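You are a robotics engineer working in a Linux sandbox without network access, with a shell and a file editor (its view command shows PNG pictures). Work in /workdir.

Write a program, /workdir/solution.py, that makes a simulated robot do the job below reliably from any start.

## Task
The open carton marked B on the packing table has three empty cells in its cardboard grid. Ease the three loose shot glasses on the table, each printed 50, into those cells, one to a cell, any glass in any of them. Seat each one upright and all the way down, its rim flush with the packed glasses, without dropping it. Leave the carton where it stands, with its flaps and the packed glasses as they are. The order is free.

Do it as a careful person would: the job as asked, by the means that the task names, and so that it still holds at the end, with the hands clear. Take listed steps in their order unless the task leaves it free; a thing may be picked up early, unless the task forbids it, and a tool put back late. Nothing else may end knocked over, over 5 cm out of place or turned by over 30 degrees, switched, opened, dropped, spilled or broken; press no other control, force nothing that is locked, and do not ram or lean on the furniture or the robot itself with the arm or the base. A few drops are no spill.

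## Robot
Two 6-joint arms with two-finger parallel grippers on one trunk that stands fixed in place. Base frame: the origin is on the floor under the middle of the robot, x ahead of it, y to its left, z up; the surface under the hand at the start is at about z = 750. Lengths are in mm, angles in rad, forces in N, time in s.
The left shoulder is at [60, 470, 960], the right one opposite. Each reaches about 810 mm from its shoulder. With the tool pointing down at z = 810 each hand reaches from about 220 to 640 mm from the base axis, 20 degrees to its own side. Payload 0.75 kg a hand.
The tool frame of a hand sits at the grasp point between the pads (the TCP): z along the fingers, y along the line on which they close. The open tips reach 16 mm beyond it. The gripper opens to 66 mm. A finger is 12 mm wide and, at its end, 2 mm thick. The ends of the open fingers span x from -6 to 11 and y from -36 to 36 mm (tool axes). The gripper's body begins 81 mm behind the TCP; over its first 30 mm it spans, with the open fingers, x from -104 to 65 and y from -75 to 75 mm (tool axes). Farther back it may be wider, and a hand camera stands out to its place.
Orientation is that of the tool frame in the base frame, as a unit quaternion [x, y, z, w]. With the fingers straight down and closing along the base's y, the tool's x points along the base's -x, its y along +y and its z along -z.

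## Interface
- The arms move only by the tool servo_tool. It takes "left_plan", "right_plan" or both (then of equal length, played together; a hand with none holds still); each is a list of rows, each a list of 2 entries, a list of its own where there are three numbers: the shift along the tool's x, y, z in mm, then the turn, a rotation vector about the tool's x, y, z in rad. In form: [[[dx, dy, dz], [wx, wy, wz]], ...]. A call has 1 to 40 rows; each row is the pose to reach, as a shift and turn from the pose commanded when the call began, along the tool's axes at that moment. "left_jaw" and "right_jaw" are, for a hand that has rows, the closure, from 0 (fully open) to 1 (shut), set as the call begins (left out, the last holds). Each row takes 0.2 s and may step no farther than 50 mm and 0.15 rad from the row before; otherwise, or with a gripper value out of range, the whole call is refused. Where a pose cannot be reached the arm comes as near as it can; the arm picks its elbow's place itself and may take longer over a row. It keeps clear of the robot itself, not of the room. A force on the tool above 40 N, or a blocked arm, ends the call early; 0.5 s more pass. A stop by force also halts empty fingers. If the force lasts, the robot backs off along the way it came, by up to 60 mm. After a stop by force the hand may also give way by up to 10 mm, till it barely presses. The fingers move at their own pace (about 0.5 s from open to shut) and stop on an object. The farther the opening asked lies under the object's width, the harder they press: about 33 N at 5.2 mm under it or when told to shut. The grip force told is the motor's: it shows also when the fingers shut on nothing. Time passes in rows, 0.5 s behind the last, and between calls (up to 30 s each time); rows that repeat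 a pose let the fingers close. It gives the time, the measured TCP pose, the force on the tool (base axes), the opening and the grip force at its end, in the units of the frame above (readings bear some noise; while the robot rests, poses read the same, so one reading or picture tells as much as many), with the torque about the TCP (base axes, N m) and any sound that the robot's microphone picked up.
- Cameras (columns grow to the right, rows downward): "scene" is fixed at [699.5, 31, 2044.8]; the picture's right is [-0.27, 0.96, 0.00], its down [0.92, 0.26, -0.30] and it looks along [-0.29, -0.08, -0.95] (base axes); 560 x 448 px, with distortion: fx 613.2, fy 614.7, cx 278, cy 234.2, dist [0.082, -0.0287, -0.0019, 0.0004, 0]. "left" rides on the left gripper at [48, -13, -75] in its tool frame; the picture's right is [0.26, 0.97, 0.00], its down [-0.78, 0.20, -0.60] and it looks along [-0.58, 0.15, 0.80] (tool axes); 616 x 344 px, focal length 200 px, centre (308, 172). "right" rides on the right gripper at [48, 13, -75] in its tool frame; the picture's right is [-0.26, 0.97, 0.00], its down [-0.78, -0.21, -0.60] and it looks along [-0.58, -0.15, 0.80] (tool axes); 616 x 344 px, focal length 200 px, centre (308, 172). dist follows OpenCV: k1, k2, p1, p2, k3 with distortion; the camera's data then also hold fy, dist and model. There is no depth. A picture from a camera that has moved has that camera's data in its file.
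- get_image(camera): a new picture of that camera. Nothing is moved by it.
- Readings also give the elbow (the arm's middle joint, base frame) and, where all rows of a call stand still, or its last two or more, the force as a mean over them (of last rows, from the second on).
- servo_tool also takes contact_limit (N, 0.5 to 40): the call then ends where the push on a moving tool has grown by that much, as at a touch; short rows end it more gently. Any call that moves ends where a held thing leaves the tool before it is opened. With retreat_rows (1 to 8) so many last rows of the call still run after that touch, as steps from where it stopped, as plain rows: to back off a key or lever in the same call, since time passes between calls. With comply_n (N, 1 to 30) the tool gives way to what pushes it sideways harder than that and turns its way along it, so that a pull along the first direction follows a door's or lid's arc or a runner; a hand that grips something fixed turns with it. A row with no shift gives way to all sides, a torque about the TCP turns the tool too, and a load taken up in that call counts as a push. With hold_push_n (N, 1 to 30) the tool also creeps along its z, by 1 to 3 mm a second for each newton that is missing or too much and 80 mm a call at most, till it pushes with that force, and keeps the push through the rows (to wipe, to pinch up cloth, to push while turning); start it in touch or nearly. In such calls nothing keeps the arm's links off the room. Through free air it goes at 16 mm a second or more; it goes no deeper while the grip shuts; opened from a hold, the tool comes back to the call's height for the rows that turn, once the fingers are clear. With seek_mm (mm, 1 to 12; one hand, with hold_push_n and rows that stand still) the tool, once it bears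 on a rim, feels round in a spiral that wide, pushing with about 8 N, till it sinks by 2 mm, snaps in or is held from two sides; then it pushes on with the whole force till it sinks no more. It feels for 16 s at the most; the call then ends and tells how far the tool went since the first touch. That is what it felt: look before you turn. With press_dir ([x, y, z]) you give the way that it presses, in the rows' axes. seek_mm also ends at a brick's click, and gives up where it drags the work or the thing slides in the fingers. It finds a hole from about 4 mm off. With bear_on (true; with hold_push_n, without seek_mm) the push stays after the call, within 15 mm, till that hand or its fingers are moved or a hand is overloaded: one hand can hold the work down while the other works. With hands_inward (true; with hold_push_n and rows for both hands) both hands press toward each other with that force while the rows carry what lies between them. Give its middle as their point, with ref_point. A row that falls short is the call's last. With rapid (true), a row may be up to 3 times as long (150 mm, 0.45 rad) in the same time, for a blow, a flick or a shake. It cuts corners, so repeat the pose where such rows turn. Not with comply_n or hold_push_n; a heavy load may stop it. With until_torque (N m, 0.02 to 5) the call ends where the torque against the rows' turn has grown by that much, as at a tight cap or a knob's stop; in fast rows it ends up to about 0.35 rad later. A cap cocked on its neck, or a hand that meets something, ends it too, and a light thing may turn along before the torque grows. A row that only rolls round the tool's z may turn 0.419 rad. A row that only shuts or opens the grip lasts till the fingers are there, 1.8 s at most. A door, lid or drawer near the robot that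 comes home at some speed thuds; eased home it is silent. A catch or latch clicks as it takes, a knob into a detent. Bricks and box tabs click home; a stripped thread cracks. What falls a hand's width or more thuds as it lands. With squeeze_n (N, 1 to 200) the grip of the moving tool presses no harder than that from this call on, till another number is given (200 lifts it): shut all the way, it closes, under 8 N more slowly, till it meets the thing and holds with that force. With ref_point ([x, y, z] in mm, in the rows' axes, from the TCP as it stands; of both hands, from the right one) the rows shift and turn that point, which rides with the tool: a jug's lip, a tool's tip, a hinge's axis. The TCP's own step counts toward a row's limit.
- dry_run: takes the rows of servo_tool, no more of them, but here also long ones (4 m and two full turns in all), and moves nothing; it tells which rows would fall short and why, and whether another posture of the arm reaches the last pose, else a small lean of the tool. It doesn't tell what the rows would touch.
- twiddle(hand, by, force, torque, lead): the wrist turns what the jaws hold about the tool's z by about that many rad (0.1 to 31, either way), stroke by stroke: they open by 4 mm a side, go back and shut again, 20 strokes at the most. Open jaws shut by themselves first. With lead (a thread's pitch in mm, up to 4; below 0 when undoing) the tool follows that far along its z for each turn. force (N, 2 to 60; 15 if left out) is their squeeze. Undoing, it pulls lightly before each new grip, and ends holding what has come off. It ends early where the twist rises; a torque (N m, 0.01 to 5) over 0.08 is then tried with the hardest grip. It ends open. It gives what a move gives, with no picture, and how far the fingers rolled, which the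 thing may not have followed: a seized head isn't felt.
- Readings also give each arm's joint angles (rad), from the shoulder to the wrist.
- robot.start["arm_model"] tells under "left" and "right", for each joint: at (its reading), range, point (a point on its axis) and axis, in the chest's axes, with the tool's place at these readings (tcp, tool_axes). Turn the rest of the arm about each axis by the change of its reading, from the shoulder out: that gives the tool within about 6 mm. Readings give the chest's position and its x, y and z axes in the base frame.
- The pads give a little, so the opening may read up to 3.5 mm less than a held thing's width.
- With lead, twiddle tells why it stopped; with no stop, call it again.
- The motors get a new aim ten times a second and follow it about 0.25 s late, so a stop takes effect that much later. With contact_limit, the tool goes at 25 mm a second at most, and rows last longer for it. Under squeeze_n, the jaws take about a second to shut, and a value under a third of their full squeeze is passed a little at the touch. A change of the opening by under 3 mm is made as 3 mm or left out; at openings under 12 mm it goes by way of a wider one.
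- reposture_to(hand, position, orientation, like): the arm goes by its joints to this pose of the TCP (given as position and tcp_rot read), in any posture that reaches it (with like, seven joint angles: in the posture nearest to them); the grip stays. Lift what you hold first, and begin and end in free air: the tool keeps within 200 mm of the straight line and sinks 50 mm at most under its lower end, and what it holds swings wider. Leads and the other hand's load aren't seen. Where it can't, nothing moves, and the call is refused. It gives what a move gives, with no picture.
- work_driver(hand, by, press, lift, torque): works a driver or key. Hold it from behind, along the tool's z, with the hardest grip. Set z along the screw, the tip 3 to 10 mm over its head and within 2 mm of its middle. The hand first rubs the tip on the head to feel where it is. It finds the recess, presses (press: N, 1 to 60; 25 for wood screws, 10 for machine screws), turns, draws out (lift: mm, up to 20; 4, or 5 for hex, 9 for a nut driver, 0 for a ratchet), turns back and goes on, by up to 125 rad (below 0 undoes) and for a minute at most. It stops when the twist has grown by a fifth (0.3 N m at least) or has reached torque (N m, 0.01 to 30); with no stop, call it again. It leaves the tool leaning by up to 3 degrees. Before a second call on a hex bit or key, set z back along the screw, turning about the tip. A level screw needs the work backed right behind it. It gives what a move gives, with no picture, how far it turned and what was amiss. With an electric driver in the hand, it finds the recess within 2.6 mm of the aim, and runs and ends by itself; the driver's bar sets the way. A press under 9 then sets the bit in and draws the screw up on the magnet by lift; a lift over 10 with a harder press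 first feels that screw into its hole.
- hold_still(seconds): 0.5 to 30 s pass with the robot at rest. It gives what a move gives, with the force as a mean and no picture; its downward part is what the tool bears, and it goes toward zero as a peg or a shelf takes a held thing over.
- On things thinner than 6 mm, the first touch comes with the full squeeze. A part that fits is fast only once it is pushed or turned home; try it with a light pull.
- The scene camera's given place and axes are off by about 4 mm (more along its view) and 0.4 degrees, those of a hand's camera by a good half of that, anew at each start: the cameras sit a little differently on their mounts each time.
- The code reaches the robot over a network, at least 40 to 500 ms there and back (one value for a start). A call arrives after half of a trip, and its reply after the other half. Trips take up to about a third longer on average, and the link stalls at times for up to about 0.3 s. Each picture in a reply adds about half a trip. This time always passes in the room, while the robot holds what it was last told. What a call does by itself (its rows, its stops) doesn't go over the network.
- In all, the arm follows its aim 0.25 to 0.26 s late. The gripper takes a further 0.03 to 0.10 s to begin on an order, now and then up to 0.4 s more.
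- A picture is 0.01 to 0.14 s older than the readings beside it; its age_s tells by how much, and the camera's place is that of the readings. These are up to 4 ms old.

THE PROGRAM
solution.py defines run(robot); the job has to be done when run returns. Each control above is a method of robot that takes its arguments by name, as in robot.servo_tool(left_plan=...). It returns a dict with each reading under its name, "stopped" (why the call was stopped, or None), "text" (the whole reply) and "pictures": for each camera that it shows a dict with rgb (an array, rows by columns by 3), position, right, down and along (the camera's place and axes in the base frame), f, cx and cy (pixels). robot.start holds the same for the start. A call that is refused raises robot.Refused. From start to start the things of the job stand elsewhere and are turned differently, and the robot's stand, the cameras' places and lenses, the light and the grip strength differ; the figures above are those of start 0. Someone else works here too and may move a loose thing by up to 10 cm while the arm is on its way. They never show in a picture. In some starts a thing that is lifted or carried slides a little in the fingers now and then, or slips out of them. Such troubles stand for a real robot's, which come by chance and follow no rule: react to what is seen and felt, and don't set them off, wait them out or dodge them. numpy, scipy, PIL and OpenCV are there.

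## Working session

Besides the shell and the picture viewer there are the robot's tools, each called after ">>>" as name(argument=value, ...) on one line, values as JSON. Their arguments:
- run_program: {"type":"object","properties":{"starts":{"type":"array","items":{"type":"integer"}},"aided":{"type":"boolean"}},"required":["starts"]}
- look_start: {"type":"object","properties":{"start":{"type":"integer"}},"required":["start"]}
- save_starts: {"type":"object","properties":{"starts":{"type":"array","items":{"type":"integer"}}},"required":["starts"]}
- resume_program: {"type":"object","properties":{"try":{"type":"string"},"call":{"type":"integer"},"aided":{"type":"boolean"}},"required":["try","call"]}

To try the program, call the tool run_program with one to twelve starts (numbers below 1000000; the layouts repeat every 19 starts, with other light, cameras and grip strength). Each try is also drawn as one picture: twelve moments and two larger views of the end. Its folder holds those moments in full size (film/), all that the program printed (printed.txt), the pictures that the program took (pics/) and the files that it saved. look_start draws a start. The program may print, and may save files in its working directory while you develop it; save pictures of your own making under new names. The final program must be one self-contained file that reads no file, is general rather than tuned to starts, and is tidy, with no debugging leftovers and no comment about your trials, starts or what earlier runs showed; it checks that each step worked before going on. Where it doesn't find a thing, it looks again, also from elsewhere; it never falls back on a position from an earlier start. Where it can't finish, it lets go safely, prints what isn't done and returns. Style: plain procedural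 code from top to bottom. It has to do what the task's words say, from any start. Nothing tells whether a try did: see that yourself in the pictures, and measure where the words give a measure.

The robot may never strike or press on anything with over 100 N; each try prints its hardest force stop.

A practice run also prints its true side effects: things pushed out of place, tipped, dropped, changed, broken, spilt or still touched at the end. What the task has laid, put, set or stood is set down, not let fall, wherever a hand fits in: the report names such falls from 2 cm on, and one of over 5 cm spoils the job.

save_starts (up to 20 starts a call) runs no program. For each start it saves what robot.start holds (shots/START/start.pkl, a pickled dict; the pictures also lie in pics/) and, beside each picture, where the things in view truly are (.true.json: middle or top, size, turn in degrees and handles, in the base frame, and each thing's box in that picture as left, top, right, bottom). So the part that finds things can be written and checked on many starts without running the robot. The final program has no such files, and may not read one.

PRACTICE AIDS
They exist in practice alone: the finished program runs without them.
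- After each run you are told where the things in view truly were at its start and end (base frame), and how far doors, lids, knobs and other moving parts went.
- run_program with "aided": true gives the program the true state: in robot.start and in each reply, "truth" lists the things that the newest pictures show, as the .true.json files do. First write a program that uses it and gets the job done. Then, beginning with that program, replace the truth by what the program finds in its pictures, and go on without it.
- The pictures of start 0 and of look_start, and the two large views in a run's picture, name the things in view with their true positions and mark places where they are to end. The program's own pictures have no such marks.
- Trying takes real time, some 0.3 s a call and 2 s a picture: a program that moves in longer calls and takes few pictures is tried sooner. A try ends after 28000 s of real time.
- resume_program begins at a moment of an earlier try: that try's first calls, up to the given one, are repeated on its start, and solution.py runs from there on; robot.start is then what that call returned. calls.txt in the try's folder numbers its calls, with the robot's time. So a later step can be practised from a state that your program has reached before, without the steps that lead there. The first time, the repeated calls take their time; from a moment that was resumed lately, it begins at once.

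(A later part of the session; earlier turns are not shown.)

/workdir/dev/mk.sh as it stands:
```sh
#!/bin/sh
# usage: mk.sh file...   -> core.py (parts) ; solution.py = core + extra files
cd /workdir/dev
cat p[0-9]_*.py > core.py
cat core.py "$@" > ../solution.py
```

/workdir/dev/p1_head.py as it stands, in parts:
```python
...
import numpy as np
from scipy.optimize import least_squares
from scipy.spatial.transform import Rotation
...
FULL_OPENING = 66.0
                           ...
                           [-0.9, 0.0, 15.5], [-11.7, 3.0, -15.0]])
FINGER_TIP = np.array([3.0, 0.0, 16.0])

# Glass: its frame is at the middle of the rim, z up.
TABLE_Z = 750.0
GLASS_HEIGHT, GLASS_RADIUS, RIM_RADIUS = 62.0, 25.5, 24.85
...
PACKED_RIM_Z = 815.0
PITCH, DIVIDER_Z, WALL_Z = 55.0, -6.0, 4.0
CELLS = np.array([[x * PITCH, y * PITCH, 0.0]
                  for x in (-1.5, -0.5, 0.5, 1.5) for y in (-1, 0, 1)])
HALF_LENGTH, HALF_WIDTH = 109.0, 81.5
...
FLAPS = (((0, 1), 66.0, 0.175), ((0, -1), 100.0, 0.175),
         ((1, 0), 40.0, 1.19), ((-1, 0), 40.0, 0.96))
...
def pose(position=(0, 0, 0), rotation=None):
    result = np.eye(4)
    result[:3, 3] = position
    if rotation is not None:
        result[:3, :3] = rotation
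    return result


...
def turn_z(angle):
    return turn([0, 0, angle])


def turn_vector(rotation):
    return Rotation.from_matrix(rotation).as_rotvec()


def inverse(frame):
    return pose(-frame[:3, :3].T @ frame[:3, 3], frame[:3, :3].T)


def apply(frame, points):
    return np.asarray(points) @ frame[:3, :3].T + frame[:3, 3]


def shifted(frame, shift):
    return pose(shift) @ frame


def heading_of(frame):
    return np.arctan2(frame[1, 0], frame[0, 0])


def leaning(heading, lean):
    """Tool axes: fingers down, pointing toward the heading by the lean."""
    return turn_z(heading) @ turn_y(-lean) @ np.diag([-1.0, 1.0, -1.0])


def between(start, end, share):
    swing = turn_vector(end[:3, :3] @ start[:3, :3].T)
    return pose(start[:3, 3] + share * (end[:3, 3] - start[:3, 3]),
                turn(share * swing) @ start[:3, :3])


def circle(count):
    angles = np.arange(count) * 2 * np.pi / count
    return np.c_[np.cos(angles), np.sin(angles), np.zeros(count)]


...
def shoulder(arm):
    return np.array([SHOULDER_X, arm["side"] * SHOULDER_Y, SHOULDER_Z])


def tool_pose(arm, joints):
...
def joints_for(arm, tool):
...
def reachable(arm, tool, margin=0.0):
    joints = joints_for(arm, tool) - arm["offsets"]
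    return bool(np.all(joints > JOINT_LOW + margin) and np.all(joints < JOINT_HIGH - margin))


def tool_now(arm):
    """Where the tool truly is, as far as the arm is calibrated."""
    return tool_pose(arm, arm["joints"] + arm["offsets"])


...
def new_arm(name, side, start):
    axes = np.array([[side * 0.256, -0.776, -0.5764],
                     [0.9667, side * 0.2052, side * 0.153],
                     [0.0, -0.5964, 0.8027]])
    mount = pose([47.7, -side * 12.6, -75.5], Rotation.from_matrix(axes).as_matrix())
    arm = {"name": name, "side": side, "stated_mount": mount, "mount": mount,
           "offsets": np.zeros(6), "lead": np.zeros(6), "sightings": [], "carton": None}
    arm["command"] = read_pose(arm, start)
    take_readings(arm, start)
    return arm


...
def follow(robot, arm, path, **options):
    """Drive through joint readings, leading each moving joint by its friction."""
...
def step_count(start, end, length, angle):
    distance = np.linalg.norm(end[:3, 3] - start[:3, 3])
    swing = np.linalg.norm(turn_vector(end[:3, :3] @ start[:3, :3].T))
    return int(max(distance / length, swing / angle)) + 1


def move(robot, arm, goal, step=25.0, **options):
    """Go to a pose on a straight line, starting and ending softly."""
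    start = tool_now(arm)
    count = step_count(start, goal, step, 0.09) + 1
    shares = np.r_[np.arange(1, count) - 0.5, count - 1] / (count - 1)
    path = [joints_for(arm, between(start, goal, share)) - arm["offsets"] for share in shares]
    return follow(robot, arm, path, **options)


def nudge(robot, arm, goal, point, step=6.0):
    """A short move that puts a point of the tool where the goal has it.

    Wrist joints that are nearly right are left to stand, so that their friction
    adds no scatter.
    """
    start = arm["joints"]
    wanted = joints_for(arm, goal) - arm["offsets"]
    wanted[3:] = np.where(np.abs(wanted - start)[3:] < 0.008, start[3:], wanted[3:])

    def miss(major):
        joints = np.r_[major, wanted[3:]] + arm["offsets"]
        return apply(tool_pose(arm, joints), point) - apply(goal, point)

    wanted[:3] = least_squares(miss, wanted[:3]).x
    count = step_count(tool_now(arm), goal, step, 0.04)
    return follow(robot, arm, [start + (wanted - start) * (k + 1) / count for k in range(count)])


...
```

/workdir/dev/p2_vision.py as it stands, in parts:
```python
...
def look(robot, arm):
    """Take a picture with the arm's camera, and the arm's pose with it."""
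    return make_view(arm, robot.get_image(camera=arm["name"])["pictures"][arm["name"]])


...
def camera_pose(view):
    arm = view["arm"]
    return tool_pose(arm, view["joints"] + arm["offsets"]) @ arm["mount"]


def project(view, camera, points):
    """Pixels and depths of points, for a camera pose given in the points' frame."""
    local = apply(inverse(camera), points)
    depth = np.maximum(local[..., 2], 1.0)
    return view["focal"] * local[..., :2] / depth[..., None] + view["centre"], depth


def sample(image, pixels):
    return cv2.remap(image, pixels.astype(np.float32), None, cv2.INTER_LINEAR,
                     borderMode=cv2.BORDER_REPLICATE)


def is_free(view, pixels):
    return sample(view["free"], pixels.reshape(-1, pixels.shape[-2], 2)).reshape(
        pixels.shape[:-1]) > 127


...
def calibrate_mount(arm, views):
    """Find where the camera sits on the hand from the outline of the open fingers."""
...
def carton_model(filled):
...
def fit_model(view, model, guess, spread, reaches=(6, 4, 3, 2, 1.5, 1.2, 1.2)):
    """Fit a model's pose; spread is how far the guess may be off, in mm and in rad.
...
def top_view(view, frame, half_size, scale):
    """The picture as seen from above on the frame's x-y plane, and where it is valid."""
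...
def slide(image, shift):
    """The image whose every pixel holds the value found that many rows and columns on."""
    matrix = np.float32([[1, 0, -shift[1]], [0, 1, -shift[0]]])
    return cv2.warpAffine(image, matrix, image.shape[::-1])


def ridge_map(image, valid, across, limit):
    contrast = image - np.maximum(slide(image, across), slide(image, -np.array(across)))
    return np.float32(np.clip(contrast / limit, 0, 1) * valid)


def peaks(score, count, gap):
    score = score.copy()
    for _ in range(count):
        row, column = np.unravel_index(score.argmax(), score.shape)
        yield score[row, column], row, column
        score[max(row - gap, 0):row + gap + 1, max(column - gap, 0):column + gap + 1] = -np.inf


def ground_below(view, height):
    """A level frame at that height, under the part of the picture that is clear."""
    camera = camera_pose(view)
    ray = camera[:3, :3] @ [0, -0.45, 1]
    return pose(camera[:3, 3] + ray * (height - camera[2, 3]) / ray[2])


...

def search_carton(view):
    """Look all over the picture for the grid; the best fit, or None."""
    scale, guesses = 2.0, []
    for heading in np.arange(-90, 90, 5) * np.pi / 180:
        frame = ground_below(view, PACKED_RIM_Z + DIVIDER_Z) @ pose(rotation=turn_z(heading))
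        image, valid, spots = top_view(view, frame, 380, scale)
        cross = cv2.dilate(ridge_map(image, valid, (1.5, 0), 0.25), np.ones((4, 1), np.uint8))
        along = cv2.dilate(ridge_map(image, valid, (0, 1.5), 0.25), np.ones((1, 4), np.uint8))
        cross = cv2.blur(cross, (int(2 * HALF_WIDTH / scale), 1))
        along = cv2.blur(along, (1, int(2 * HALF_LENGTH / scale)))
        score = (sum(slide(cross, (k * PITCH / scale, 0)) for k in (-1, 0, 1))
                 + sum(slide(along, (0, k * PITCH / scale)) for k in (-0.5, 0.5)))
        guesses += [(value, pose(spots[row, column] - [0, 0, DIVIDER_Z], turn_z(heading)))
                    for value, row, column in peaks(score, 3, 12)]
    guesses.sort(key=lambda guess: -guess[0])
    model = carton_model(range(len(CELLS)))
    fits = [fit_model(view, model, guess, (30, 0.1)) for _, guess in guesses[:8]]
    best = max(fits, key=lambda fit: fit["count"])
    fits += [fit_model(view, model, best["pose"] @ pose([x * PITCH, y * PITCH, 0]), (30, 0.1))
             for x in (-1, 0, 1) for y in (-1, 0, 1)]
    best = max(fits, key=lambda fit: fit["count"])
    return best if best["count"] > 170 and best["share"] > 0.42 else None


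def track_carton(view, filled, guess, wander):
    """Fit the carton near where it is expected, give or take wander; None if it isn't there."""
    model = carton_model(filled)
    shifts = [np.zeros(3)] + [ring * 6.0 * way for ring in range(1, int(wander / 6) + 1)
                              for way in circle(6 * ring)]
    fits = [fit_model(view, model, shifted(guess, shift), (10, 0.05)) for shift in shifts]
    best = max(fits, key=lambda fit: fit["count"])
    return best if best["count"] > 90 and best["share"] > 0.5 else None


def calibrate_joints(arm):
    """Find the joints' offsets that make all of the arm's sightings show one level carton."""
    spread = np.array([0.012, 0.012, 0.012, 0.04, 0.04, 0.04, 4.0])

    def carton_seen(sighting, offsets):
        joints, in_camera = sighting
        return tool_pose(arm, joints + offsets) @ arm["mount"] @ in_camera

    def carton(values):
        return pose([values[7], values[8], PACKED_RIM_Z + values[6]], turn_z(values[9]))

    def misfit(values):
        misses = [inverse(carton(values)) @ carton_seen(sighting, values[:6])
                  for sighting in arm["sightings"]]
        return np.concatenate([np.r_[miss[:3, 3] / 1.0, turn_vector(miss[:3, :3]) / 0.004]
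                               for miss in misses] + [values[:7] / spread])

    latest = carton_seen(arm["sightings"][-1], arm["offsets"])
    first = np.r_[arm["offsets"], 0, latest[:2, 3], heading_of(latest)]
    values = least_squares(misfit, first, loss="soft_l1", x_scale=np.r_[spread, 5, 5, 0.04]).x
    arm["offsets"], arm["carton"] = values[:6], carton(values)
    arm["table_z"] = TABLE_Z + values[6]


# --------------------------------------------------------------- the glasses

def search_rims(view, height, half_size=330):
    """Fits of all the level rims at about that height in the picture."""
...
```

View /workdir/tmp/h.png

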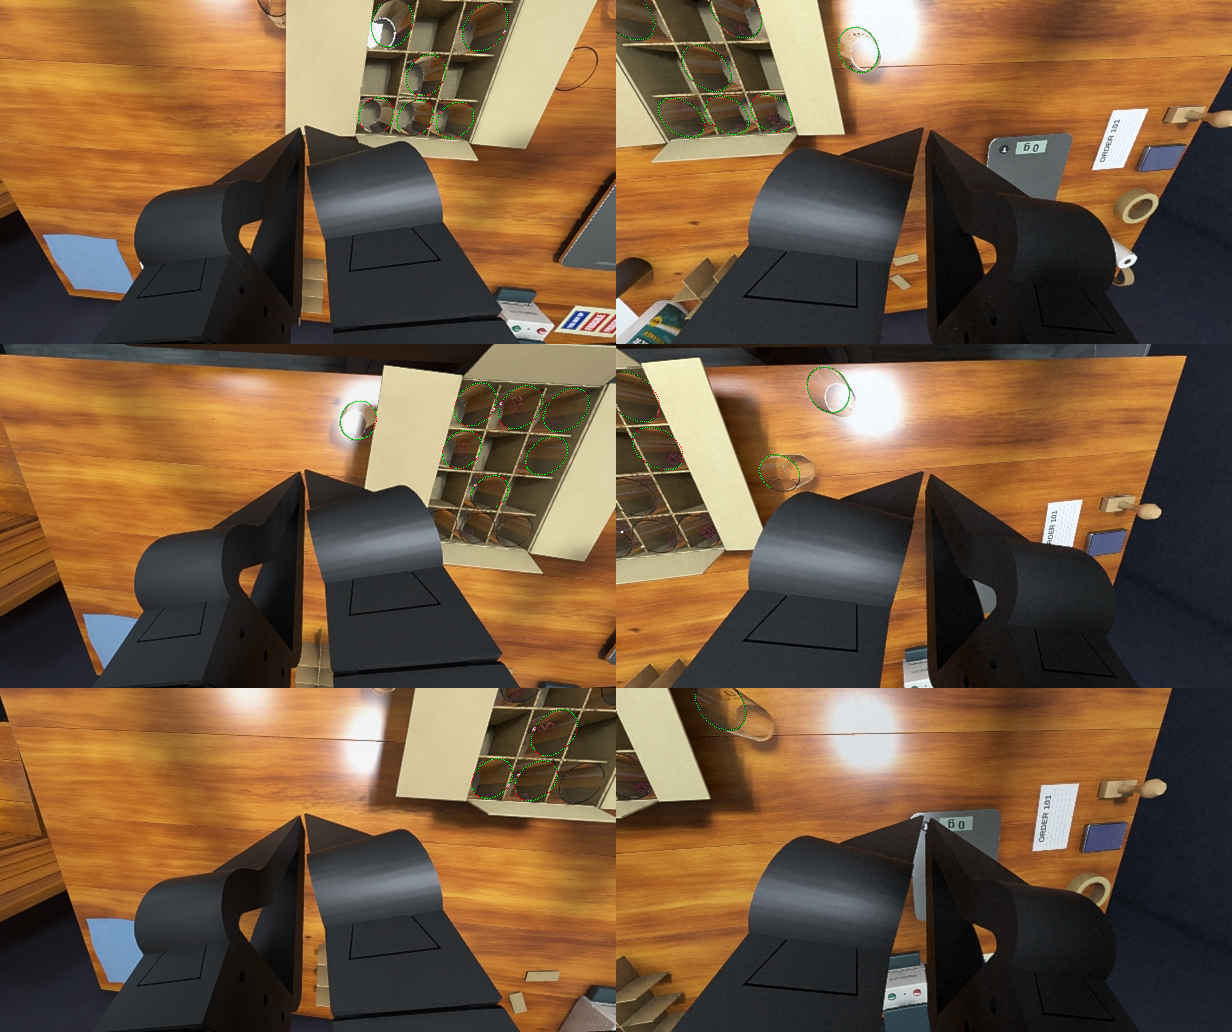

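```bash
cd /workdir/dev; python3 - <<'EOF'
s=open('p2_vision.py').read()
a=s.index('def search_carton(view):'); b=s.index('def track_carton(')
s=s[:a]+'''def search_grid(view):
    """Look all over the picture for the grid, which may be found off by whole cells."""
    scale, guesses = 2.0, []
    for heading in np.radians(np.arange(-45, 45, 5)):
        frame = ground_below(view, PACKED_RIM_Z + DIVIDER_Z) @ pose(rotation=turn_z(heading))
        image, valid, spots = top_view(view, frame, 380, scale)
        cross = cv2.dilate(ridge_map(image, valid, (1.5, 0), 0.25), np.ones((4, 1), np.uint8))
        along = cv2.dilate(ridge_map(image, valid, (0, 1.5), 0.25), np.ones((1, 4), np.uint8))
        cross = cv2.blur(cross, (int(2 * HALF_WIDTH / scale), 1))
        along = cv2.blur(along, (1, int(2 * HALF_LENGTH / scale)))
        score = (sum(slide(cross, (k * PITCH / scale, 0)) for k in (-1, 0, 1))
                 + sum(slide(along, (0, k * PITCH / scale)) for k in (-0.5, 0.5)))
        guesses += [(value, pose(spots[row, column] - [0, 0, DIVIDER_Z], turn_z(heading)))
                    for value, row, column in peaks(score, 3, 12)]
    guesses.sort(key=lambda guess: -guess[0])
    model = carton_model(range(len(CELLS)))
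    fits = [fit_model(view, model, guess, (20, 0.06)) for _, guess in guesses[:8]]
    fits = [fit for fit in fits if fit["count"] > 170 and fit["share"] > 0.42
            and abs(fit["pose"][2, 3] - PACKED_RIM_Z) < 45 and fit["pose"][2, 2] > 0.985]
    return max(fits, key=lambda fit: fit["count"], default=None)


def grid_moves():
    """The shifts and quarter turns that lay the grid onto itself."""
    return [pose([(x + quarter / 2) * PITCH, (y + quarter / 2) * PITCH, 0],
                 turn_z(quarter * np.pi / 2))
            for quarter in (-1, 0, 1) for x in range(-3, 4) for y in range(-3, 4)]


def align_grid(frame, reference):
    """Of the frames with the same grid, the one nearest to the reference."""
    return min((frame @ step for step in grid_moves()),
               key=lambda other: np.abs(apply(other, CELLS) - apply(reference, CELLS)).sum())


def carton_in(view):
    return camera_pose(view) @ view["carton"]


def place_carton(views):
    """Settle which part of the grid is the carton, and which way round it stands."""
    model = carton_model(range(len(CELLS)))
    divider = model["cell"] < 0

    def fits_after(step, reaches):
        return [fit_model(view, model, carton_in(view) @ step, (3, 0.02), reaches)
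                for view in views]

    def merit(step):
        return sum(fit["count"] - 0.4 * (fit["visible"] & ~fit["matched"] & divider).sum()
                   for fit in fits_after(step, (2,)))

    def redness(fits, side):
        strip = np.array([[x, side * (HALF_WIDTH + out), WALL_Z + 0.18 * out]
                          for x in range(-90, 91, 10) for out in (78, 85, 92)])
        values = []
        for view, fit in zip(views, fits):
            pixels = project(view, camera_pose(view), apply(fit["pose"], strip))[0]
            colours = sample(view["rgb"], pixels[None])[0][is_free(view, pixels)]
            values += list((colours[:, 0] + 10) / (colours[:, 2] + 10))
        return np.median(values) if values else np.nan

    step = max((step for step in grid_moves() if step[1, 0] > -0.5), key=merit)
    fits = fits_after(step, (3, 2, 1.5, 1.2, 1.2))
    # Beyond the narrow flap lies the table, which is redder than the wide flap.
    half_turn = np.pi if redness(fits, 1) < redness(fits, -1) else 0.0
    for view, fit in zip(views, fits):
        view["carton"] = inverse(camera_pose(view)) @ fit["pose"] @ pose(rotation=turn_z(half_turn))


def cell_evidence(views):
    """For each cell: how many points of a rim there are in view, and how many are matched."""
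    model = carton_model(range(len(CELLS)))
    fits = [fit_model(view, model, carton_in(view), (1, 0.005), (1.2,)) for view in views]
    return [np.array([sum(fit[key][model["cell"] == cell].sum() for fit in fits)
                      for cell in range(len(CELLS))]) for key in ("visible", "matched")]


'''+s[b:]
a=s.index('def calibrate_joints(arm):'); b=s.index('# --------------------------------------------------------------- the glasses')
s=s[:a]+'''def calibrate_joints(arm, views):
    """Find the joints' offsets with which all these views show one level carton."""
    spread = np.array([0.012, 0.012, 0.012, 0.04, 0.04, 0.04, 4.0])

    def carton(values):
        return pose([values[7], values[8], PACKED_RIM_Z + values[6]], turn_z(values[9]))

    def misfit(values):
        misses = [inverse(carton(values)) @ tool_pose(arm, view["joints"] + values[:6])
                  @ arm["mount"] @ view["carton"] for view in views]
        return np.concatenate([np.r_[miss[:3, 3] / 1.0, turn_vector(miss[:3, :3]) / 0.005]
                               for miss in misses] + [values[:7] / spread])

    seen = carton_in(views[0])
    first = np.r_[arm["offsets"], 0, seen[:2, 3], heading_of(seen)]
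    values = least_squares(misfit, first, loss="soft_l1", x_scale=np.r_[spread, 5, 5, 0.04]).x
    arm["offsets"], arm["carton"] = values[:6], carton(values)
    arm["table_z"] = TABLE_Z + values[6]


'''+s[b:]
open('p2_vision.py','w').write(s)
s=open('p1_head.py').read()
s=s.replace('"sightings": [], "carton": None}','"carton": None, "table_z": TABLE_Z}')
s=s.replace('''"lead": np.zeros(6), "carton"''','''"lead": np.zeros(6),
           "carton"''')
a=s.index('def move(robot, arm, goal'); b=s.index('def nudge(')
s=s[:a]+'''def move(robot, arm, goals, step=25.0, **options):
    """Go through the poses on straight lines, starting and ending softly."""
    poses = [tool_now(arm)]
    for goal in goals:
        last = poses[-1]
        count = step_count(last, goal, step, 0.09)
        poses += [between(last, goal, (k + 1) / count) for k in range(count)]
    poses = [between(*pair, 0.5) for pair in zip(poses, poses[1:])] + poses[-1:]
    path = [joints_for(arm, tool) - arm["offsets"] for tool in poses]
    return follow(robot, arm, path, **options)


'''+s[b:]
s=s.replace('''FINGER_TIP = np.array([3.0, 0.0, 16.0])
''','''FINGER_TIP = np.array([3.0, 0.0, 16.0])
GRIP_DEPTH = 9.0
''')
open('p1_head.py','w').write(s)
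EOF
cat > p3_plan.py <<'EOF'
# -------------------------------------------------------------------- survey

def viewpoint(arm, x, y, z, heading, lean):
    """A tool pose given for the left arm in mm and degrees, mirrored for the right one."""
    side = arm["side"]
    return pose([x, side * y, z], leaning(side * np.radians(heading), np.radians(lean)))


def park(robot, arm):
    tool = tool_now(arm)
    raised = shifted(tool, [0, 0, max(0.0, 930.0 - tool[2, 3])])
    way = [raised] if reachable(arm, raised) else []
    move(robot, arm, way + [viewpoint(arm, 270, 400, 1020, -15, 0)])


def tour(robot, arm, stops):
    views = []
    for *place, opening in stops:
        closure = 1 - opening / FULL_OPENING
        move(robot, arm, [viewpoint(arm, *place)], **{arm["name"] + "_jaw": closure})
        views.append(look(robot, arm))
    return views


def sight_carton(arm, views):
    """Find the grid in the arm's views and calibrate the arm by it; the views that show it."""
    fits = [(search_grid(view), view) for view in views]
    fits = sorted((pair for pair in fits if pair[0]), key=lambda pair: -pair[0]["count"])
    sightings = []
    for fit, view in fits:
        frame = align_grid(fit["pose"], arm["carton"]) if sightings else fit["pose"]
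        view["carton"] = inverse(camera_pose(view)) @ frame
        if not sightings or np.abs(apply(frame, CELLS) - apply(arm["carton"], CELLS)).max() < 25:
            sightings.append(view)
            calibrate_joints(arm, sightings)
            fits_now = carton_in(view)
        for other, other_view in fits:
            other.setdefault("seen", None)
    return sightings
EOF
cat > p3_plan.py <<'EOF'
# -------------------------------------------------------------------- survey

# Viewpoints of the left hand: x, y, z, heading and lean in degrees, and the opening.
FIRST_TOUR = ((480, 380, 1000, -15, -5, 66), (430, 200, 1000, -15, -5, 66),
              (400, 190, 1030, -15, -15, 3), (300, 170, 1030, -15, -20, 3),
              (320, 340, 1030, -15, -20, 3), (450, 330, 1030, -15, -20, 3))
SECOND_TOUR = ((380, 400, 960, -80, 15, 66), (250, 330, 960, -75, 15, 66),
               (230, 100, 1020, -45, -10, 3), (330, 80, 1010, -45, -5, 66),
               (500, 250, 960, -70, 10, 66), (420, 520, 1000, 0, -10, 66),
               (300, 500, 1020, 0, -20, 3))


def viewpoint(arm, x, y, z, heading, lean):
    """A tool pose given for the left arm in mm and degrees, mirrored for the right one."""
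    side = arm["side"]
    return pose([x, side * y, z], leaning(side * np.radians(heading), np.radians(lean)))


def park(robot, arm):
    move(robot, arm, [viewpoint(arm, 290, 390, 1010, -15, 0)])


def tour(robot, arm, stops):
    views = []
    for *place, opening in stops:
        closure = 1 - opening / FULL_OPENING
        move(robot, arm, [viewpoint(arm, *place)], **{arm["name"] + "_jaw": closure})
        views.append(look(robot, arm))
    park(robot, arm)
    return views


def sight_grid(arm, views):
    """Find the grid in the arm's views and calibrate the arm by it; the views that show it."""
    found = []
    for view in views:
        fit = search_grid(view)
        if fit:
            view["carton"] = inverse(camera_pose(view)) @ fit["pose"]
            found.append((fit["count"], view))
    sightings = []
    for _, view in sorted(found, key=lambda pair: -pair[0]):
        if sightings:
            frame = align_grid(carton_in(view), arm["carton"])
            if np.abs(apply(frame, CELLS) - apply(arm["carton"], CELLS)).max() > 20:
                continue
            view["carton"] = inverse(camera_pose(view)) @ frame
        sightings.append(view)
        calibrate_joints(arm, sightings)
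    return sightings


def find_carton(arms, views):
    """Locate the carton for both arms; its empty cells, or None if the views don't suffice."""
    sightings = [sight_grid(arm, [view for view in views if view["arm"] is arm]) for arm in arms]
    if not all(sightings):
        return None
    everything = sightings[0] + sightings[1]
    for view in sightings[1]:
        view["carton"] = inverse(camera_pose(view)) @ align_grid(carton_in(view), arms[0]["carton"])
    place_carton(everything)
    for arm, own in zip(arms, sightings):
        calibrate_joints(arm, own)
        print('calib',arm['name'],len(own),arm['offsets']*1e3,arm['carton'][:3,3],round(np.degrees(heading_of(arm['carton'])),1),arm['mount'][:3,3]-arm['stated_mount'][:3,3])  #DBG
    visible, matched = cell_evidence(everything)
    print('cells',' '.join(f'{m}/{v}' for m,v in zip(matched,visible)))  #DBG
    if visible.min() < 30:
        return None
    return [cell for cell in range(len(CELLS)) if matched[cell] < 0.28 * visible[cell]]


def loose_rims(view):
    """The glasses in the view that stand on the table."""
    arm = view["arm"]
    height = arm["table_z"] + GLASS_HEIGHT
    fits = []
    for fit in search_rims(view, height):
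        rim = fit["pose"][:3, 3]
        outside = np.abs(apply(inverse(arm["carton"]), rim)[:2]) - [HALF_LENGTH, HALF_WIDTH]
        if outside.max() > 15 and abs(rim[2] - height) < 8 and fit["share"] > 0.62:
            fits.append(fit)
    return fits


def find_glasses(views):
    """The rims' middles of the loose glasses, the surest first."""
    fits = [(fit["count"], fit["pose"][:3, 3]) for view in views for fit in loose_rims(view)]
    glasses = []
    for count, rim in sorted(fits, key=lambda pair: -pair[0]):
        same = [glass for glass in glasses if np.linalg.norm(glass["rim"] - rim) < 35]
        if same:
            same[0]["count"] += count
        else:
            glasses.append({"rim": rim, "count": count})
    print('glasses',[(g['rim'].round(),g['count']) for g in glasses])  #DBG
    return [glass["rim"] for glass in sorted(glasses, key=lambda glass: -glass["count"])]


# ------------------------------------------------------------------ planning

def carton_points(filled):
    """Points on all that a hand could meet at the carton, in its frame."""
    points = [carton_model(filled)["points"]]
    for (dx, dy), length, rise in FLAPS:
        out, along = np.array([dx, dy, 0.0]), np.array([dy, dx, 0.0])
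        wall, span = (HALF_LENGTH, HALF_WIDTH) if dx else (HALF_WIDTH, HALF_LENGTH)
        section = [(wall, WALL_Z), (wall + 3, -10), (wall + 3, -25)]
        section += [(wall + 3 + s * np.cos(rise), WALL_Z + 1.5 + s * np.sin(rise))
                    for s in np.linspace(0, length, int(length / 8) + 1)]
        points.append([reach * out + s * along + [0, 0, z] for reach, z in section
                       for s in np.arange(-span - 2, span + 3, 3.0)])
    return np.vstack(points)


def obstacles(arm, scene, rim=None):
    """Points on the carton and on the loose glasses, but for the one at that rim."""
    points = [apply(arm["carton"], carton_points(scene["filled"]))]
    for other in scene["glasses"]:
        if rim is None or np.linalg.norm(other - rim) > 35:
            points += [other + (GLASS_RADIUS + 4) * circle(32) - [0, 0, drop] for drop in (0, 15)]
    return np.vstack(points)


def hand_room(tool, opening, points):
    """How far the nearest of the points is from the fingers, the camera and the body."""
    x, y, z = apply(inverse(tool), points).T
    rise = FINGER_TIP[2] - z
    width = np.clip(6 + 0.27 * rise, 6, 24)
    thickness = np.clip(1.0 + 0.43 * rise, 2, 32)
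    beyond = np.abs(y) - opening / 2
    fingers = np.max([-rise, np.abs(x - 2.5) - width, 0.92 * (beyond - thickness), -beyond], axis=0)
    camera = np.max([z + 60, np.abs(x - 50) - 18, np.abs(y) - 30], axis=0)
    body = np.max([z + 81, x - 65, -104 - x, np.abs(y) - 75], axis=0)
    return min(fingers.min(), camera.min() - 5, body.min() - 5)


def grip_pose(rim, heading, lean):
    axes = leaning(heading, lean)
    return pose(rim - [0, 0, GRIP_DEPTH] - axes @ FINGER_TIP, axes)


def backed_off(tool, distance):
    return tool @ pose([0, 0, -distance])


def best_grip(arm, rim, lean, points, opening, enough, lift):
    """The heading with the most room for the hand at a glass: merit, room and heading."""
    near = points[np.linalg.norm(points - rim, axis=1) < 200]
    near = near if len(near) else points
    bearing = np.arctan2(*(rim - shoulder(arm))[1::-1])
    best = (-np.inf, -np.inf, bearing)
    for swing in np.radians(np.arange(-110, 111, 4)):
        tool = grip_pose(rim, bearing + swing, lean)
        if reachable(arm, tool, 0.03) and reachable(arm, shifted(tool, [0, 0, lift]), 0.03):
            room = min(hand_room(backed_off(tool, back), opening, near) for back in (0, 20))
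            best = max(best, (min(room, enough) - 1.5 * abs(swing), room, bearing + swing))
    return best


def plan_job(arm, scene, rim, cell):
    """How the arm best takes that glass to that cell; None if it can't."""
    points = obstacles(arm, scene, rim)
    seat = apply(arm["carton"], CELLS[cell])
    jobs = []
    for lean in np.radians(np.arange(0, 37, 3)):
        put_merit, put_room, put_heading = best_grip(arm, seat, lean, points, 53.0, 2.0, 88.0)
        if put_room > -8:
            take_merit, take_room, take_heading = best_grip(arm, rim, lean, points, 62.0, 9.0, 88.0)
            if take_room > 2:
                jobs.append({"arm": arm, "rim": rim, "cell": cell, "lean": lean,
                             "take_heading": take_heading, "put_heading": put_heading,
                             "rooms": (take_room, put_room),  #DBG
                             "merit": take_merit + 2 * put_merit - 6 * lean})
    return max(jobs, key=lambda job: job["merit"], default=None)


def choose_job(arms, scene):
    """The first job of the best way to share out the glasses among the empty cells."""
    options = {}
    for index, rim in enumerate(scene["glasses"]):
        for cell in scene["empty"]:
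            jobs = [job for job in (plan_job(arm, scene, rim, cell) for arm in arms) if job]
            if jobs:
                options[index, cell] = max(jobs, key=lambda job: job["merit"])
    if not options:
        return None
    worth = np.zeros((len(scene["glasses"]), len(CELLS)))
    for key, job in options.items():
        worth[key] = 1000 + job["merit"]
    chosen = [options[key] for key in zip(*linear_sum_assignment(-worth)) if key in options]
    for j in chosen: print('  option',j['arm']['name'],j['rim'].round(),j['cell'],np.degrees([j['lean'],j['take_heading'],j['put_heading']]).round(),np.round(j['rooms'],1))  #DBG
    return max(chosen, key=lambda job: job["merit"])


EOF
sed -i 's/from scipy.optimize import least_squares/from scipy.optimize import least_squares, linear_sum_assignment/' p1_head.py
./mk.sh; cat > an5.py <<'EOF'
from util import *
from core import *
import time,json
for s in (19,25,31,35):
    V=views(f'006_start{s}',True); arms=[[v for v in V if v['arm']['name']==h][0]['arm'] for h in ('right','left')]
    for a in arms: a['table_z']=750; calibrate_mount(a,[v for v in V if v['arm'] is a][:2])
    t=time.time(); print(s,find_carton(arms,V[1:6]+V[7:])); find_glasses(V); print(time.time()-t)
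arms=[{'side':s,'name':n,'offsets':np.zeros(6)} for n,s in (('right',-1),('left',1))]
for st in FIRST_TOUR+SECOND_TOUR:
    q=joints_for(arms[1],viewpoint(arms[1],*st[:5])); 
    if not reachable(arms[1],viewpoint(arms[1],*st[:5]),.05): print(st,q)
for i in (0,6,12,17):
    th=json.load(open(f'../shots/{i}/pics/000_scene.true.json'))['things']
    c=[t for t in th if t['name']=='carton B'][0]['top']
    for a in arms: a['carton']=pose([c[0],c[1],815])
    sc={'filled':[0,1,2,3,5,7,9,10,11],'empty':[4,6,8],'glasses':[np.array([*t['centre'][:2],812.]) for t in th if t['name']=='glass' and t['centre'][2]<782]}
    t=time.time(); print(i); choose_job(arms,sc); print(time.time()-t)
EOF
python3 an5.py
```

```text
calib right 3 [  0.    -2.58   5.58  -7.39  18.41 -49.09] [364.69 -69.64 817.25] 0.0 [-0.21  0.92 -3.59]
calib left 1 [  0.     1.55   0.03 -32.4  -34.67   3.5 ] [364.86 -63.22 815.92] -3.0 [-1.38  0.13  5.8 ]
cells 63/94 75/104 91/107 81/129 10/147 118/160 8/109 61/109 12/119 40/67 43/80 47/63
19 [4, 6, 8]
glasses [(array([498., 243., 806.]), 199), (array([ 379., -296.,  807.]), 68)]
6.401444673538208
calib right 4 [ -0.    -0.27   2.93  -8.04 -13.94 -45.22] [322.69 -50.34 815.64] -0.1 [ 1.47  1.28 -4.68]
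calib left 2 [  0.     5.29  -0.48 -58.45 -23.53 -19.43] [334.   -43.59 816.25] 1.2 [0.53 0.24 0.48]
cells 58/80 61/80 87/107 84/116 6/134 114/151 9/138 132/174 15/185 76/119 99/133 109/136
25 [4, 6, 8]
glasses [(array([244., 218., 806.]), 144), (array([342., 135., 806.]), 255), (array([ 265., -248.,  805.]), 121)]
6.929826974868774
calib right 4 [  0.     0.77   2.91  22.55 -13.75 -20.02] [ 318.62 -123.22  815.36] 0.4 [-0.63 -2.94  1.55]
calib left 2 [ -0.     1.84  -0.11  39.54 -42.64 -68.9 ] [ 321.31 -134.31  815.81] -0.6 [ 0.1  -0.89 -0.96]
cells 75/87 79/98 99/128 106/136 10/164 130/180 17/145 124/178 16/187 106/141 91/128 89/123
31 [4, 6, 8]
glasses [(array([ 315., -412.,  805.]), 329), (array([324.,  91., 809.]), 333), (array([334., 254., 806.]), 172)]
7.2645604610443115
calib right 3 [  0.    -1.37   1.26 -11.67   8.46 -14.14] [416.68  26.41 817.63] 0.1 [-1.44 -2.05  1.58]
calib left 1 [  -0.      5.25    4.37 -144.69   59.09   11.13] [412.21  47.86 815.42] -2.4 [-3.03 -2.49  3.21]
cells 95/130 92/117 74/98 104/134 12/119 77/107 15/92 61/75 1/51 32/43 34/40 9/24
35 None
glasses [(array([ 337., -265.,  810.]), 317), (array([380., 310., 805.]), 269), (array([423., 238., 807.]), 158)]
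6.240385293960571
0
  option left [375.  83. 812.] 6 [ 36. -89. -58.] [ 5.7 -2.2]
  option right [ 383. -296.  812.] 4 [ 0. 70. 49.] [10.2  1.6]
  option left [499. 237. 812.] 8 [ 12. -30. -61.] [73.6 -0.8]
4.364800930023193
6
  option left [237. 214. 812.] 8 [  0. -53. -56.] [60.8  0.2]
  option right [ 264. -249.  812.] 6 [15. 89. 62.] [ 9.4 -0.9]
  option left [332. 130. 812.] 4 [  9. -77. -48.] [10.1  1.1]
5.153011322021484
12
  option right [328.  83. 812.] 4 [18. 66. 42.] [12.9  0.6]
  option right [ 315. -413.  812.] 6 [ 0. 11. 55.] [42.6  0. ]
  option left [328. 257. 812.] 8 [ 18. -40. -60.] [77.  -1.8]
4.025158166885376
17
  option left [305. 248. 812.] 4 [ 15. -44. -42.] [88.3  1.1]
  option right [ 387. -393.  812.] 6 [ 0. 11. 55.] [77.6  0. ]
  option left [478. 206. 812.] 8 [ 12. -34. -59.] [35.2 -1. ]
3.5600967407226562
```

```bash
cd /workdir/dev && ls && cat mk.sh && cat p1_head.py
```

```text
an3.py
an3b.py
an4.py
an5.py
base.py
core.py
dbg.py
e1.py
e2.py
e3.py
e4.py
fing.py
fits.pkl
fits3.pkl
kin.py
mk.sh
p1_head.py
p2_vision.py
p3_plan.py
util.py
vis0.py
#!/bin/sh
# usage: mk.sh file...   -> core.py (parts) ; solution.py = core + extra files
cd /workdir/dev
cat p[0-9]_*.py > core.py
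cat core.py "$@" > ../solution.py
"""Ease three loose shot glasses into the empty cells of carton B.

The hand cameras do all the measuring.  The carton's grid calibrates each arm,
a glass is taken by its rim with the tool leaning as far as the reach needs,
and it is lowered in small, checked steps with the fingers in the cell's corners.
Lengths are in mm and angles in rad; a pose is a 4 x 4 matrix.
"""
import cv2
import numpy as np
from scipy.optimize import least_squares, linear_sum_assignment
from scipy.spatial.transform import Rotation

# Arms: shoulder, link lengths, and the joint range that keeps the elbow bent.
SHOULDER_X, SHOULDER_Y, SHOULDER_Z = 60.0, 470.0, 960.0
UPPER_ARM, FOREARM, HAND, ELBOW_OFFSET = 305.8, 300.0, 199.8, 0.1961
JOINT_LOW = np.array([-2.9, -1.6, 0.85, -1.5, 0.25, -2.9])
JOINT_HIGH = np.array([2.9, 1.1, 2.95, 1.5, 2.1, 2.9])
# The least that friction makes a moving joint trail its command.
FRICTION = np.array([1.5, 11.0, 3.0, 2.0, 3.0, 2.5]) * 1e-3
FULL_OPENING = 66.0
# Outline of a finger's end as its camera sees it: x, y beyond the pad, z.
FINGER_OUTLINE = np.array([[15.1, 14.7, -15.0], [8.8, 0.5, 16.8],
                           [-0.9, 0.0, 15.5], [-11.7, 3.0, -15.0]])
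FINGER_TIP = np.array([3.0, 0.0, 16.0])
GRIP_DEPTH = 9.0

# Glass: its frame is at the middle of the rim, z up.
TABLE_Z = 750.0
GLASS_HEIGHT, GLASS_RADIUS, RIM_RADIUS = 62.0, 25.5, 24.85
GLASS_FOOT = np.array([0.0, 0.0, -GLASS_HEIGHT])

# Carton: its frame is in the middle, level with the packed rims, x along the
# long side, y toward the narrow flap.
PACKED_RIM_Z = 815.0
PITCH, DIVIDER_Z, WALL_Z = 55.0, -6.0, 4.0
CELLS = np.array([[x * PITCH, y * PITCH, 0.0]
                  for x in (-1.5, -0.5, 0.5, 1.5) for y in (-1, 0, 1)])
HALF_LENGTH, HALF_WIDTH = 109.0, 81.5
# Flaps: outward direction, length, and rise above the horizontal.
FLAPS = (((0, 1), 66.0, 0.175), ((0, -1), 100.0, 0.175),
         ((1, 0), 40.0, 1.19), ((-1, 0), 40.0, 0.96))


# ------------------------------------------------------------------ geometry

def pose(position=(0, 0, 0), rotation=None):
    result = np.eye(4)
    result[:3, 3] = position
    if rotation is not None:
        result[:3, :3] = rotation
    return result


def turn(vector):
    return cv2.Rodrigues(np.array(vector, float))[0]


def turn_y(angle):
    return turn([0, angle, 0])


def turn_z(angle):
    return turn([0, 0, angle])


def turn_vector(rotation):
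    return Rotation.from_matrix(rotation).as_rotvec()


def inverse(frame):
    return pose(-frame[:3, :3].T @ frame[:3, 3], frame[:3, :3].T)


def apply(frame, points):
    return np.asarray(points) @ frame[:3, :3].T + frame[:3, 3]


def shifted(frame, shift):
    return pose(shift) @ frame


def heading_of(frame):
    return np.arctan2(frame[1, 0], frame[0, 0])


def leaning(heading, lean):
    """Tool axes: fingers down, pointing toward the heading by the lean."""
    return turn_z(heading) @ turn_y(-lean) @ np.diag([-1.0, 1.0, -1.0])


def between(start, end, share):
    swing = turn_vector(end[:3, :3] @ start[:3, :3].T)
    return pose(start[:3, 3] + share * (end[:3, 3] - start[:3, 3]),
                turn(share * swing) @ start[:3, :3])


def circle(count):
    angles = np.arange(count) * 2 * np.pi / count
    return np.c_[np.cos(angles), np.sin(angles), np.zeros(count)]


# ---------------------------------------------------------------- kinematics

def shoulder(arm):
    return np.array([SHOULDER_X, arm["side"] * SHOULDER_Y, SHOULDER_Z])


def tool_pose(arm, joints):
    sense = -arm["side"]
    plane = turn_z(sense * joints[0])
    upper = plane @ turn_y(joints[1] + ELBOW_OFFSET)
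    fore = plane @ turn_y(joints[1] + joints[2])
    tool = fore @ turn_z(sense * joints[3]) @ turn_y(joints[4]) @ turn_z(sense * joints[5])
    return pose(shoulder(arm) + UPPER_ARM * upper[:, 2] + FOREARM * fore[:, 2]
                + HAND * tool[:, 2], tool)


def joints_for(arm, tool):
    sense = -arm["side"]
    wrist = tool[:3, 3] - HAND * tool[:3, 2] - shoulder(arm)
    reach = np.linalg.norm(wrist)
    cosine = np.clip((reach ** 2 - UPPER_ARM ** 2 - FOREARM ** 2)
                     / (2 * UPPER_ARM * FOREARM), -1, 1)
    bend = np.arccos(cosine)
    bearing = np.arctan2(wrist[1], wrist[0])
    upper = (np.arccos(wrist[2] / reach)
             - np.arctan2(FOREARM * np.sin(bend), UPPER_ARM + FOREARM * cosine))
    rest = (turn_z(bearing) @ turn_y(upper + bend)).T @ tool[:3, :3]
    return np.array([sense * bearing, upper - ELBOW_OFFSET, bend + ELBOW_OFFSET,
                     sense * np.arctan2(rest[1, 2], rest[0, 2]),
                     np.arccos(np.clip(rest[2, 2], -1, 1)),
                     sense * np.arctan2(rest[2, 1], -rest[2, 0])])


def reachable(arm, tool, margin=0.0):
    joints = joints_for(arm, tool) - arm["offsets"]
    return bool(np.all(joints > JOINT_LOW + margin) and np.all(joints < JOINT_HIGH - margin))


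def tool_now(arm):
    """Where the tool truly is, as far as the arm is calibrated."""
    return tool_pose(arm, arm["joints"] + arm["offsets"])


def read_pose(arm, reply):
    rotation = Rotation.from_quat(reply[arm["name"] + "_tcp_rot"]).as_matrix()
    return pose(reply[arm["name"] + "_position"], rotation)


def take_readings(arm, reply):
    arm["joints"] = joints_for(arm, read_pose(arm, reply))
    arm["opening"] = reply[arm["name"] + "_opening"]
    arm["grip_force"] = reply[arm["name"] + "_grip_force"]


def new_arm(name, side, start):
    axes = np.array([[side * 0.256, -0.776, -0.5764],
                     [0.9667, side * 0.2052, side * 0.153],
                     [0.0, -0.5964, 0.8027]])
    mount = pose([47.7, -side * 12.6, -75.5], Rotation.from_matrix(axes).as_matrix())
    arm = {"name": name, "side": side, "stated_mount": mount, "mount": mount,
           "offsets": np.zeros(6), "lead": np.zeros(6),
           "carton": None, "table_z": TABLE_Z}
    arm["command"] = read_pose(arm, start)
    take_readings(arm, start)
    return arm


# -------------------------------------------------------------------- motion

def send(robot, arm, commands, **options):
    """Play commanded poses; False if the robot stopped short."""
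    for first in range(0, len(commands), 20):
        chunk = commands[first:first + 20]
        steps = [inverse(arm["command"]) @ command for command in chunk]
        rows = [[step[:3, 3].tolist(), turn_vector(step[:3, :3]).tolist()] for step in steps]
        reply = robot.servo_tool(**{arm["name"] + "_plan": rows}, **options)
        take_readings(arm, reply)
        if reply["stopped"] or "out of reach" in reply["text"]:
            arm["command"] = read_pose(arm, reply)
            return False
        arm["command"] = chunk[-1]
    return True


def follow(robot, arm, path, **options):
    """Drive through joint readings, leading each moving joint by its friction."""
    start = arm["joints"]
    lead = joints_for(arm, arm["command"]) - start
    sense = np.zeros(6)
    previous = start
    commands = [arm["command"]]
    for index, joints in enumerate(path):
        moving = np.abs(joints - previous) > 3e-4
        sense = np.where(moving, np.sign(joints - previous), sense)
        lead = np.where(moving, arm["lead"] + sense * FRICTION, lead)
        for waypoint in [start, joints] if index == 0 else [joints]:
            last, command = commands[-1], tool_pose(arm, waypoint + lead)
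            count = step_count(last, command, 45.0, 0.14)
            commands += [between(last, command, (k + 1) / count) for k in range(count)]
        previous = np.where(moving, joints, previous)
    if not send(robot, arm, commands[1:] + commands[-1:], **options):
        return False
    trail = joints_for(arm, arm["command"]) - arm["joints"]
    stuck = np.abs(arm["joints"] - start) < 0.25 * np.abs(path[-1] - start)
    arm["lead"] = np.where(sense != 0, trail - sense * (FRICTION - 8e-4 * stuck), arm["lead"])
    return True


def step_count(start, end, length, angle):
    distance = np.linalg.norm(end[:3, 3] - start[:3, 3])
    swing = np.linalg.norm(turn_vector(end[:3, :3] @ start[:3, :3].T))
    return int(max(distance / length, swing / angle)) + 1


def move(robot, arm, goals, step=25.0, **options):
    """Go through the poses on straight lines, starting and ending softly."""
    poses = [tool_now(arm)]
    for goal in goals:
        last = poses[-1]
        count = step_count(last, goal, step, 0.09)
        poses += [between(last, goal, (k + 1) / count) for k in range(count)]
    poses = [between(*pair, 0.5) for pair in zip(poses, poses[1:])] + poses[-1:]
    path = [joints_for(arm, tool) - arm["offsets"] for tool in poses]
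    return follow(robot, arm, path, **options)


def nudge(robot, arm, goal, point, step=6.0):
    """A short move that puts a point of the tool where the goal has it.

    Wrist joints that are nearly right are left to stand, so that their friction
    adds no scatter.
    """
    start = arm["joints"]
    wanted = joints_for(arm, goal) - arm["offsets"]
    wanted[3:] = np.where(np.abs(wanted - start)[3:] < 0.008, start[3:], wanted[3:])

    def miss(major):
        joints = np.r_[major, wanted[3:]] + arm["offsets"]
        return apply(tool_pose(arm, joints), point) - apply(goal, point)

    wanted[:3] = least_squares(miss, wanted[:3]).x
    count = step_count(tool_now(arm), goal, step, 0.04)
    return follow(robot, arm, [start + (wanted - start) * (k + 1) / count for k in range(count)])


def settle(robot, arm, goal, point, sideways=0.7, height=1.5, tries=7):
    """Nudge until the point is within the given tolerances; True if it is."""
    for attempt in range(tries + 1):
        tool = tool_now(arm)
        miss = apply(goal, point) - apply(tool, point)
        swing = np.linalg.norm(turn_vector(goal[:3, :3] @ tool[:3, :3].T))
        level = abs(miss[2]) < height
        if level and np.hypot(miss[0], miss[1]) < sideways and swing < 0.018:
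            return True
        if attempt < tries:
            nudge(robot, arm, shifted(goal, [0, 0, -miss[2] * level]), point)
    return False


def set_opening(robot, arm, opening):
    closure = float(np.clip(1 - opening / FULL_OPENING, 0, 1))
    send(robot, arm, [arm["command"]] * 3, **{arm["name"] + "_jaw": closure})
```

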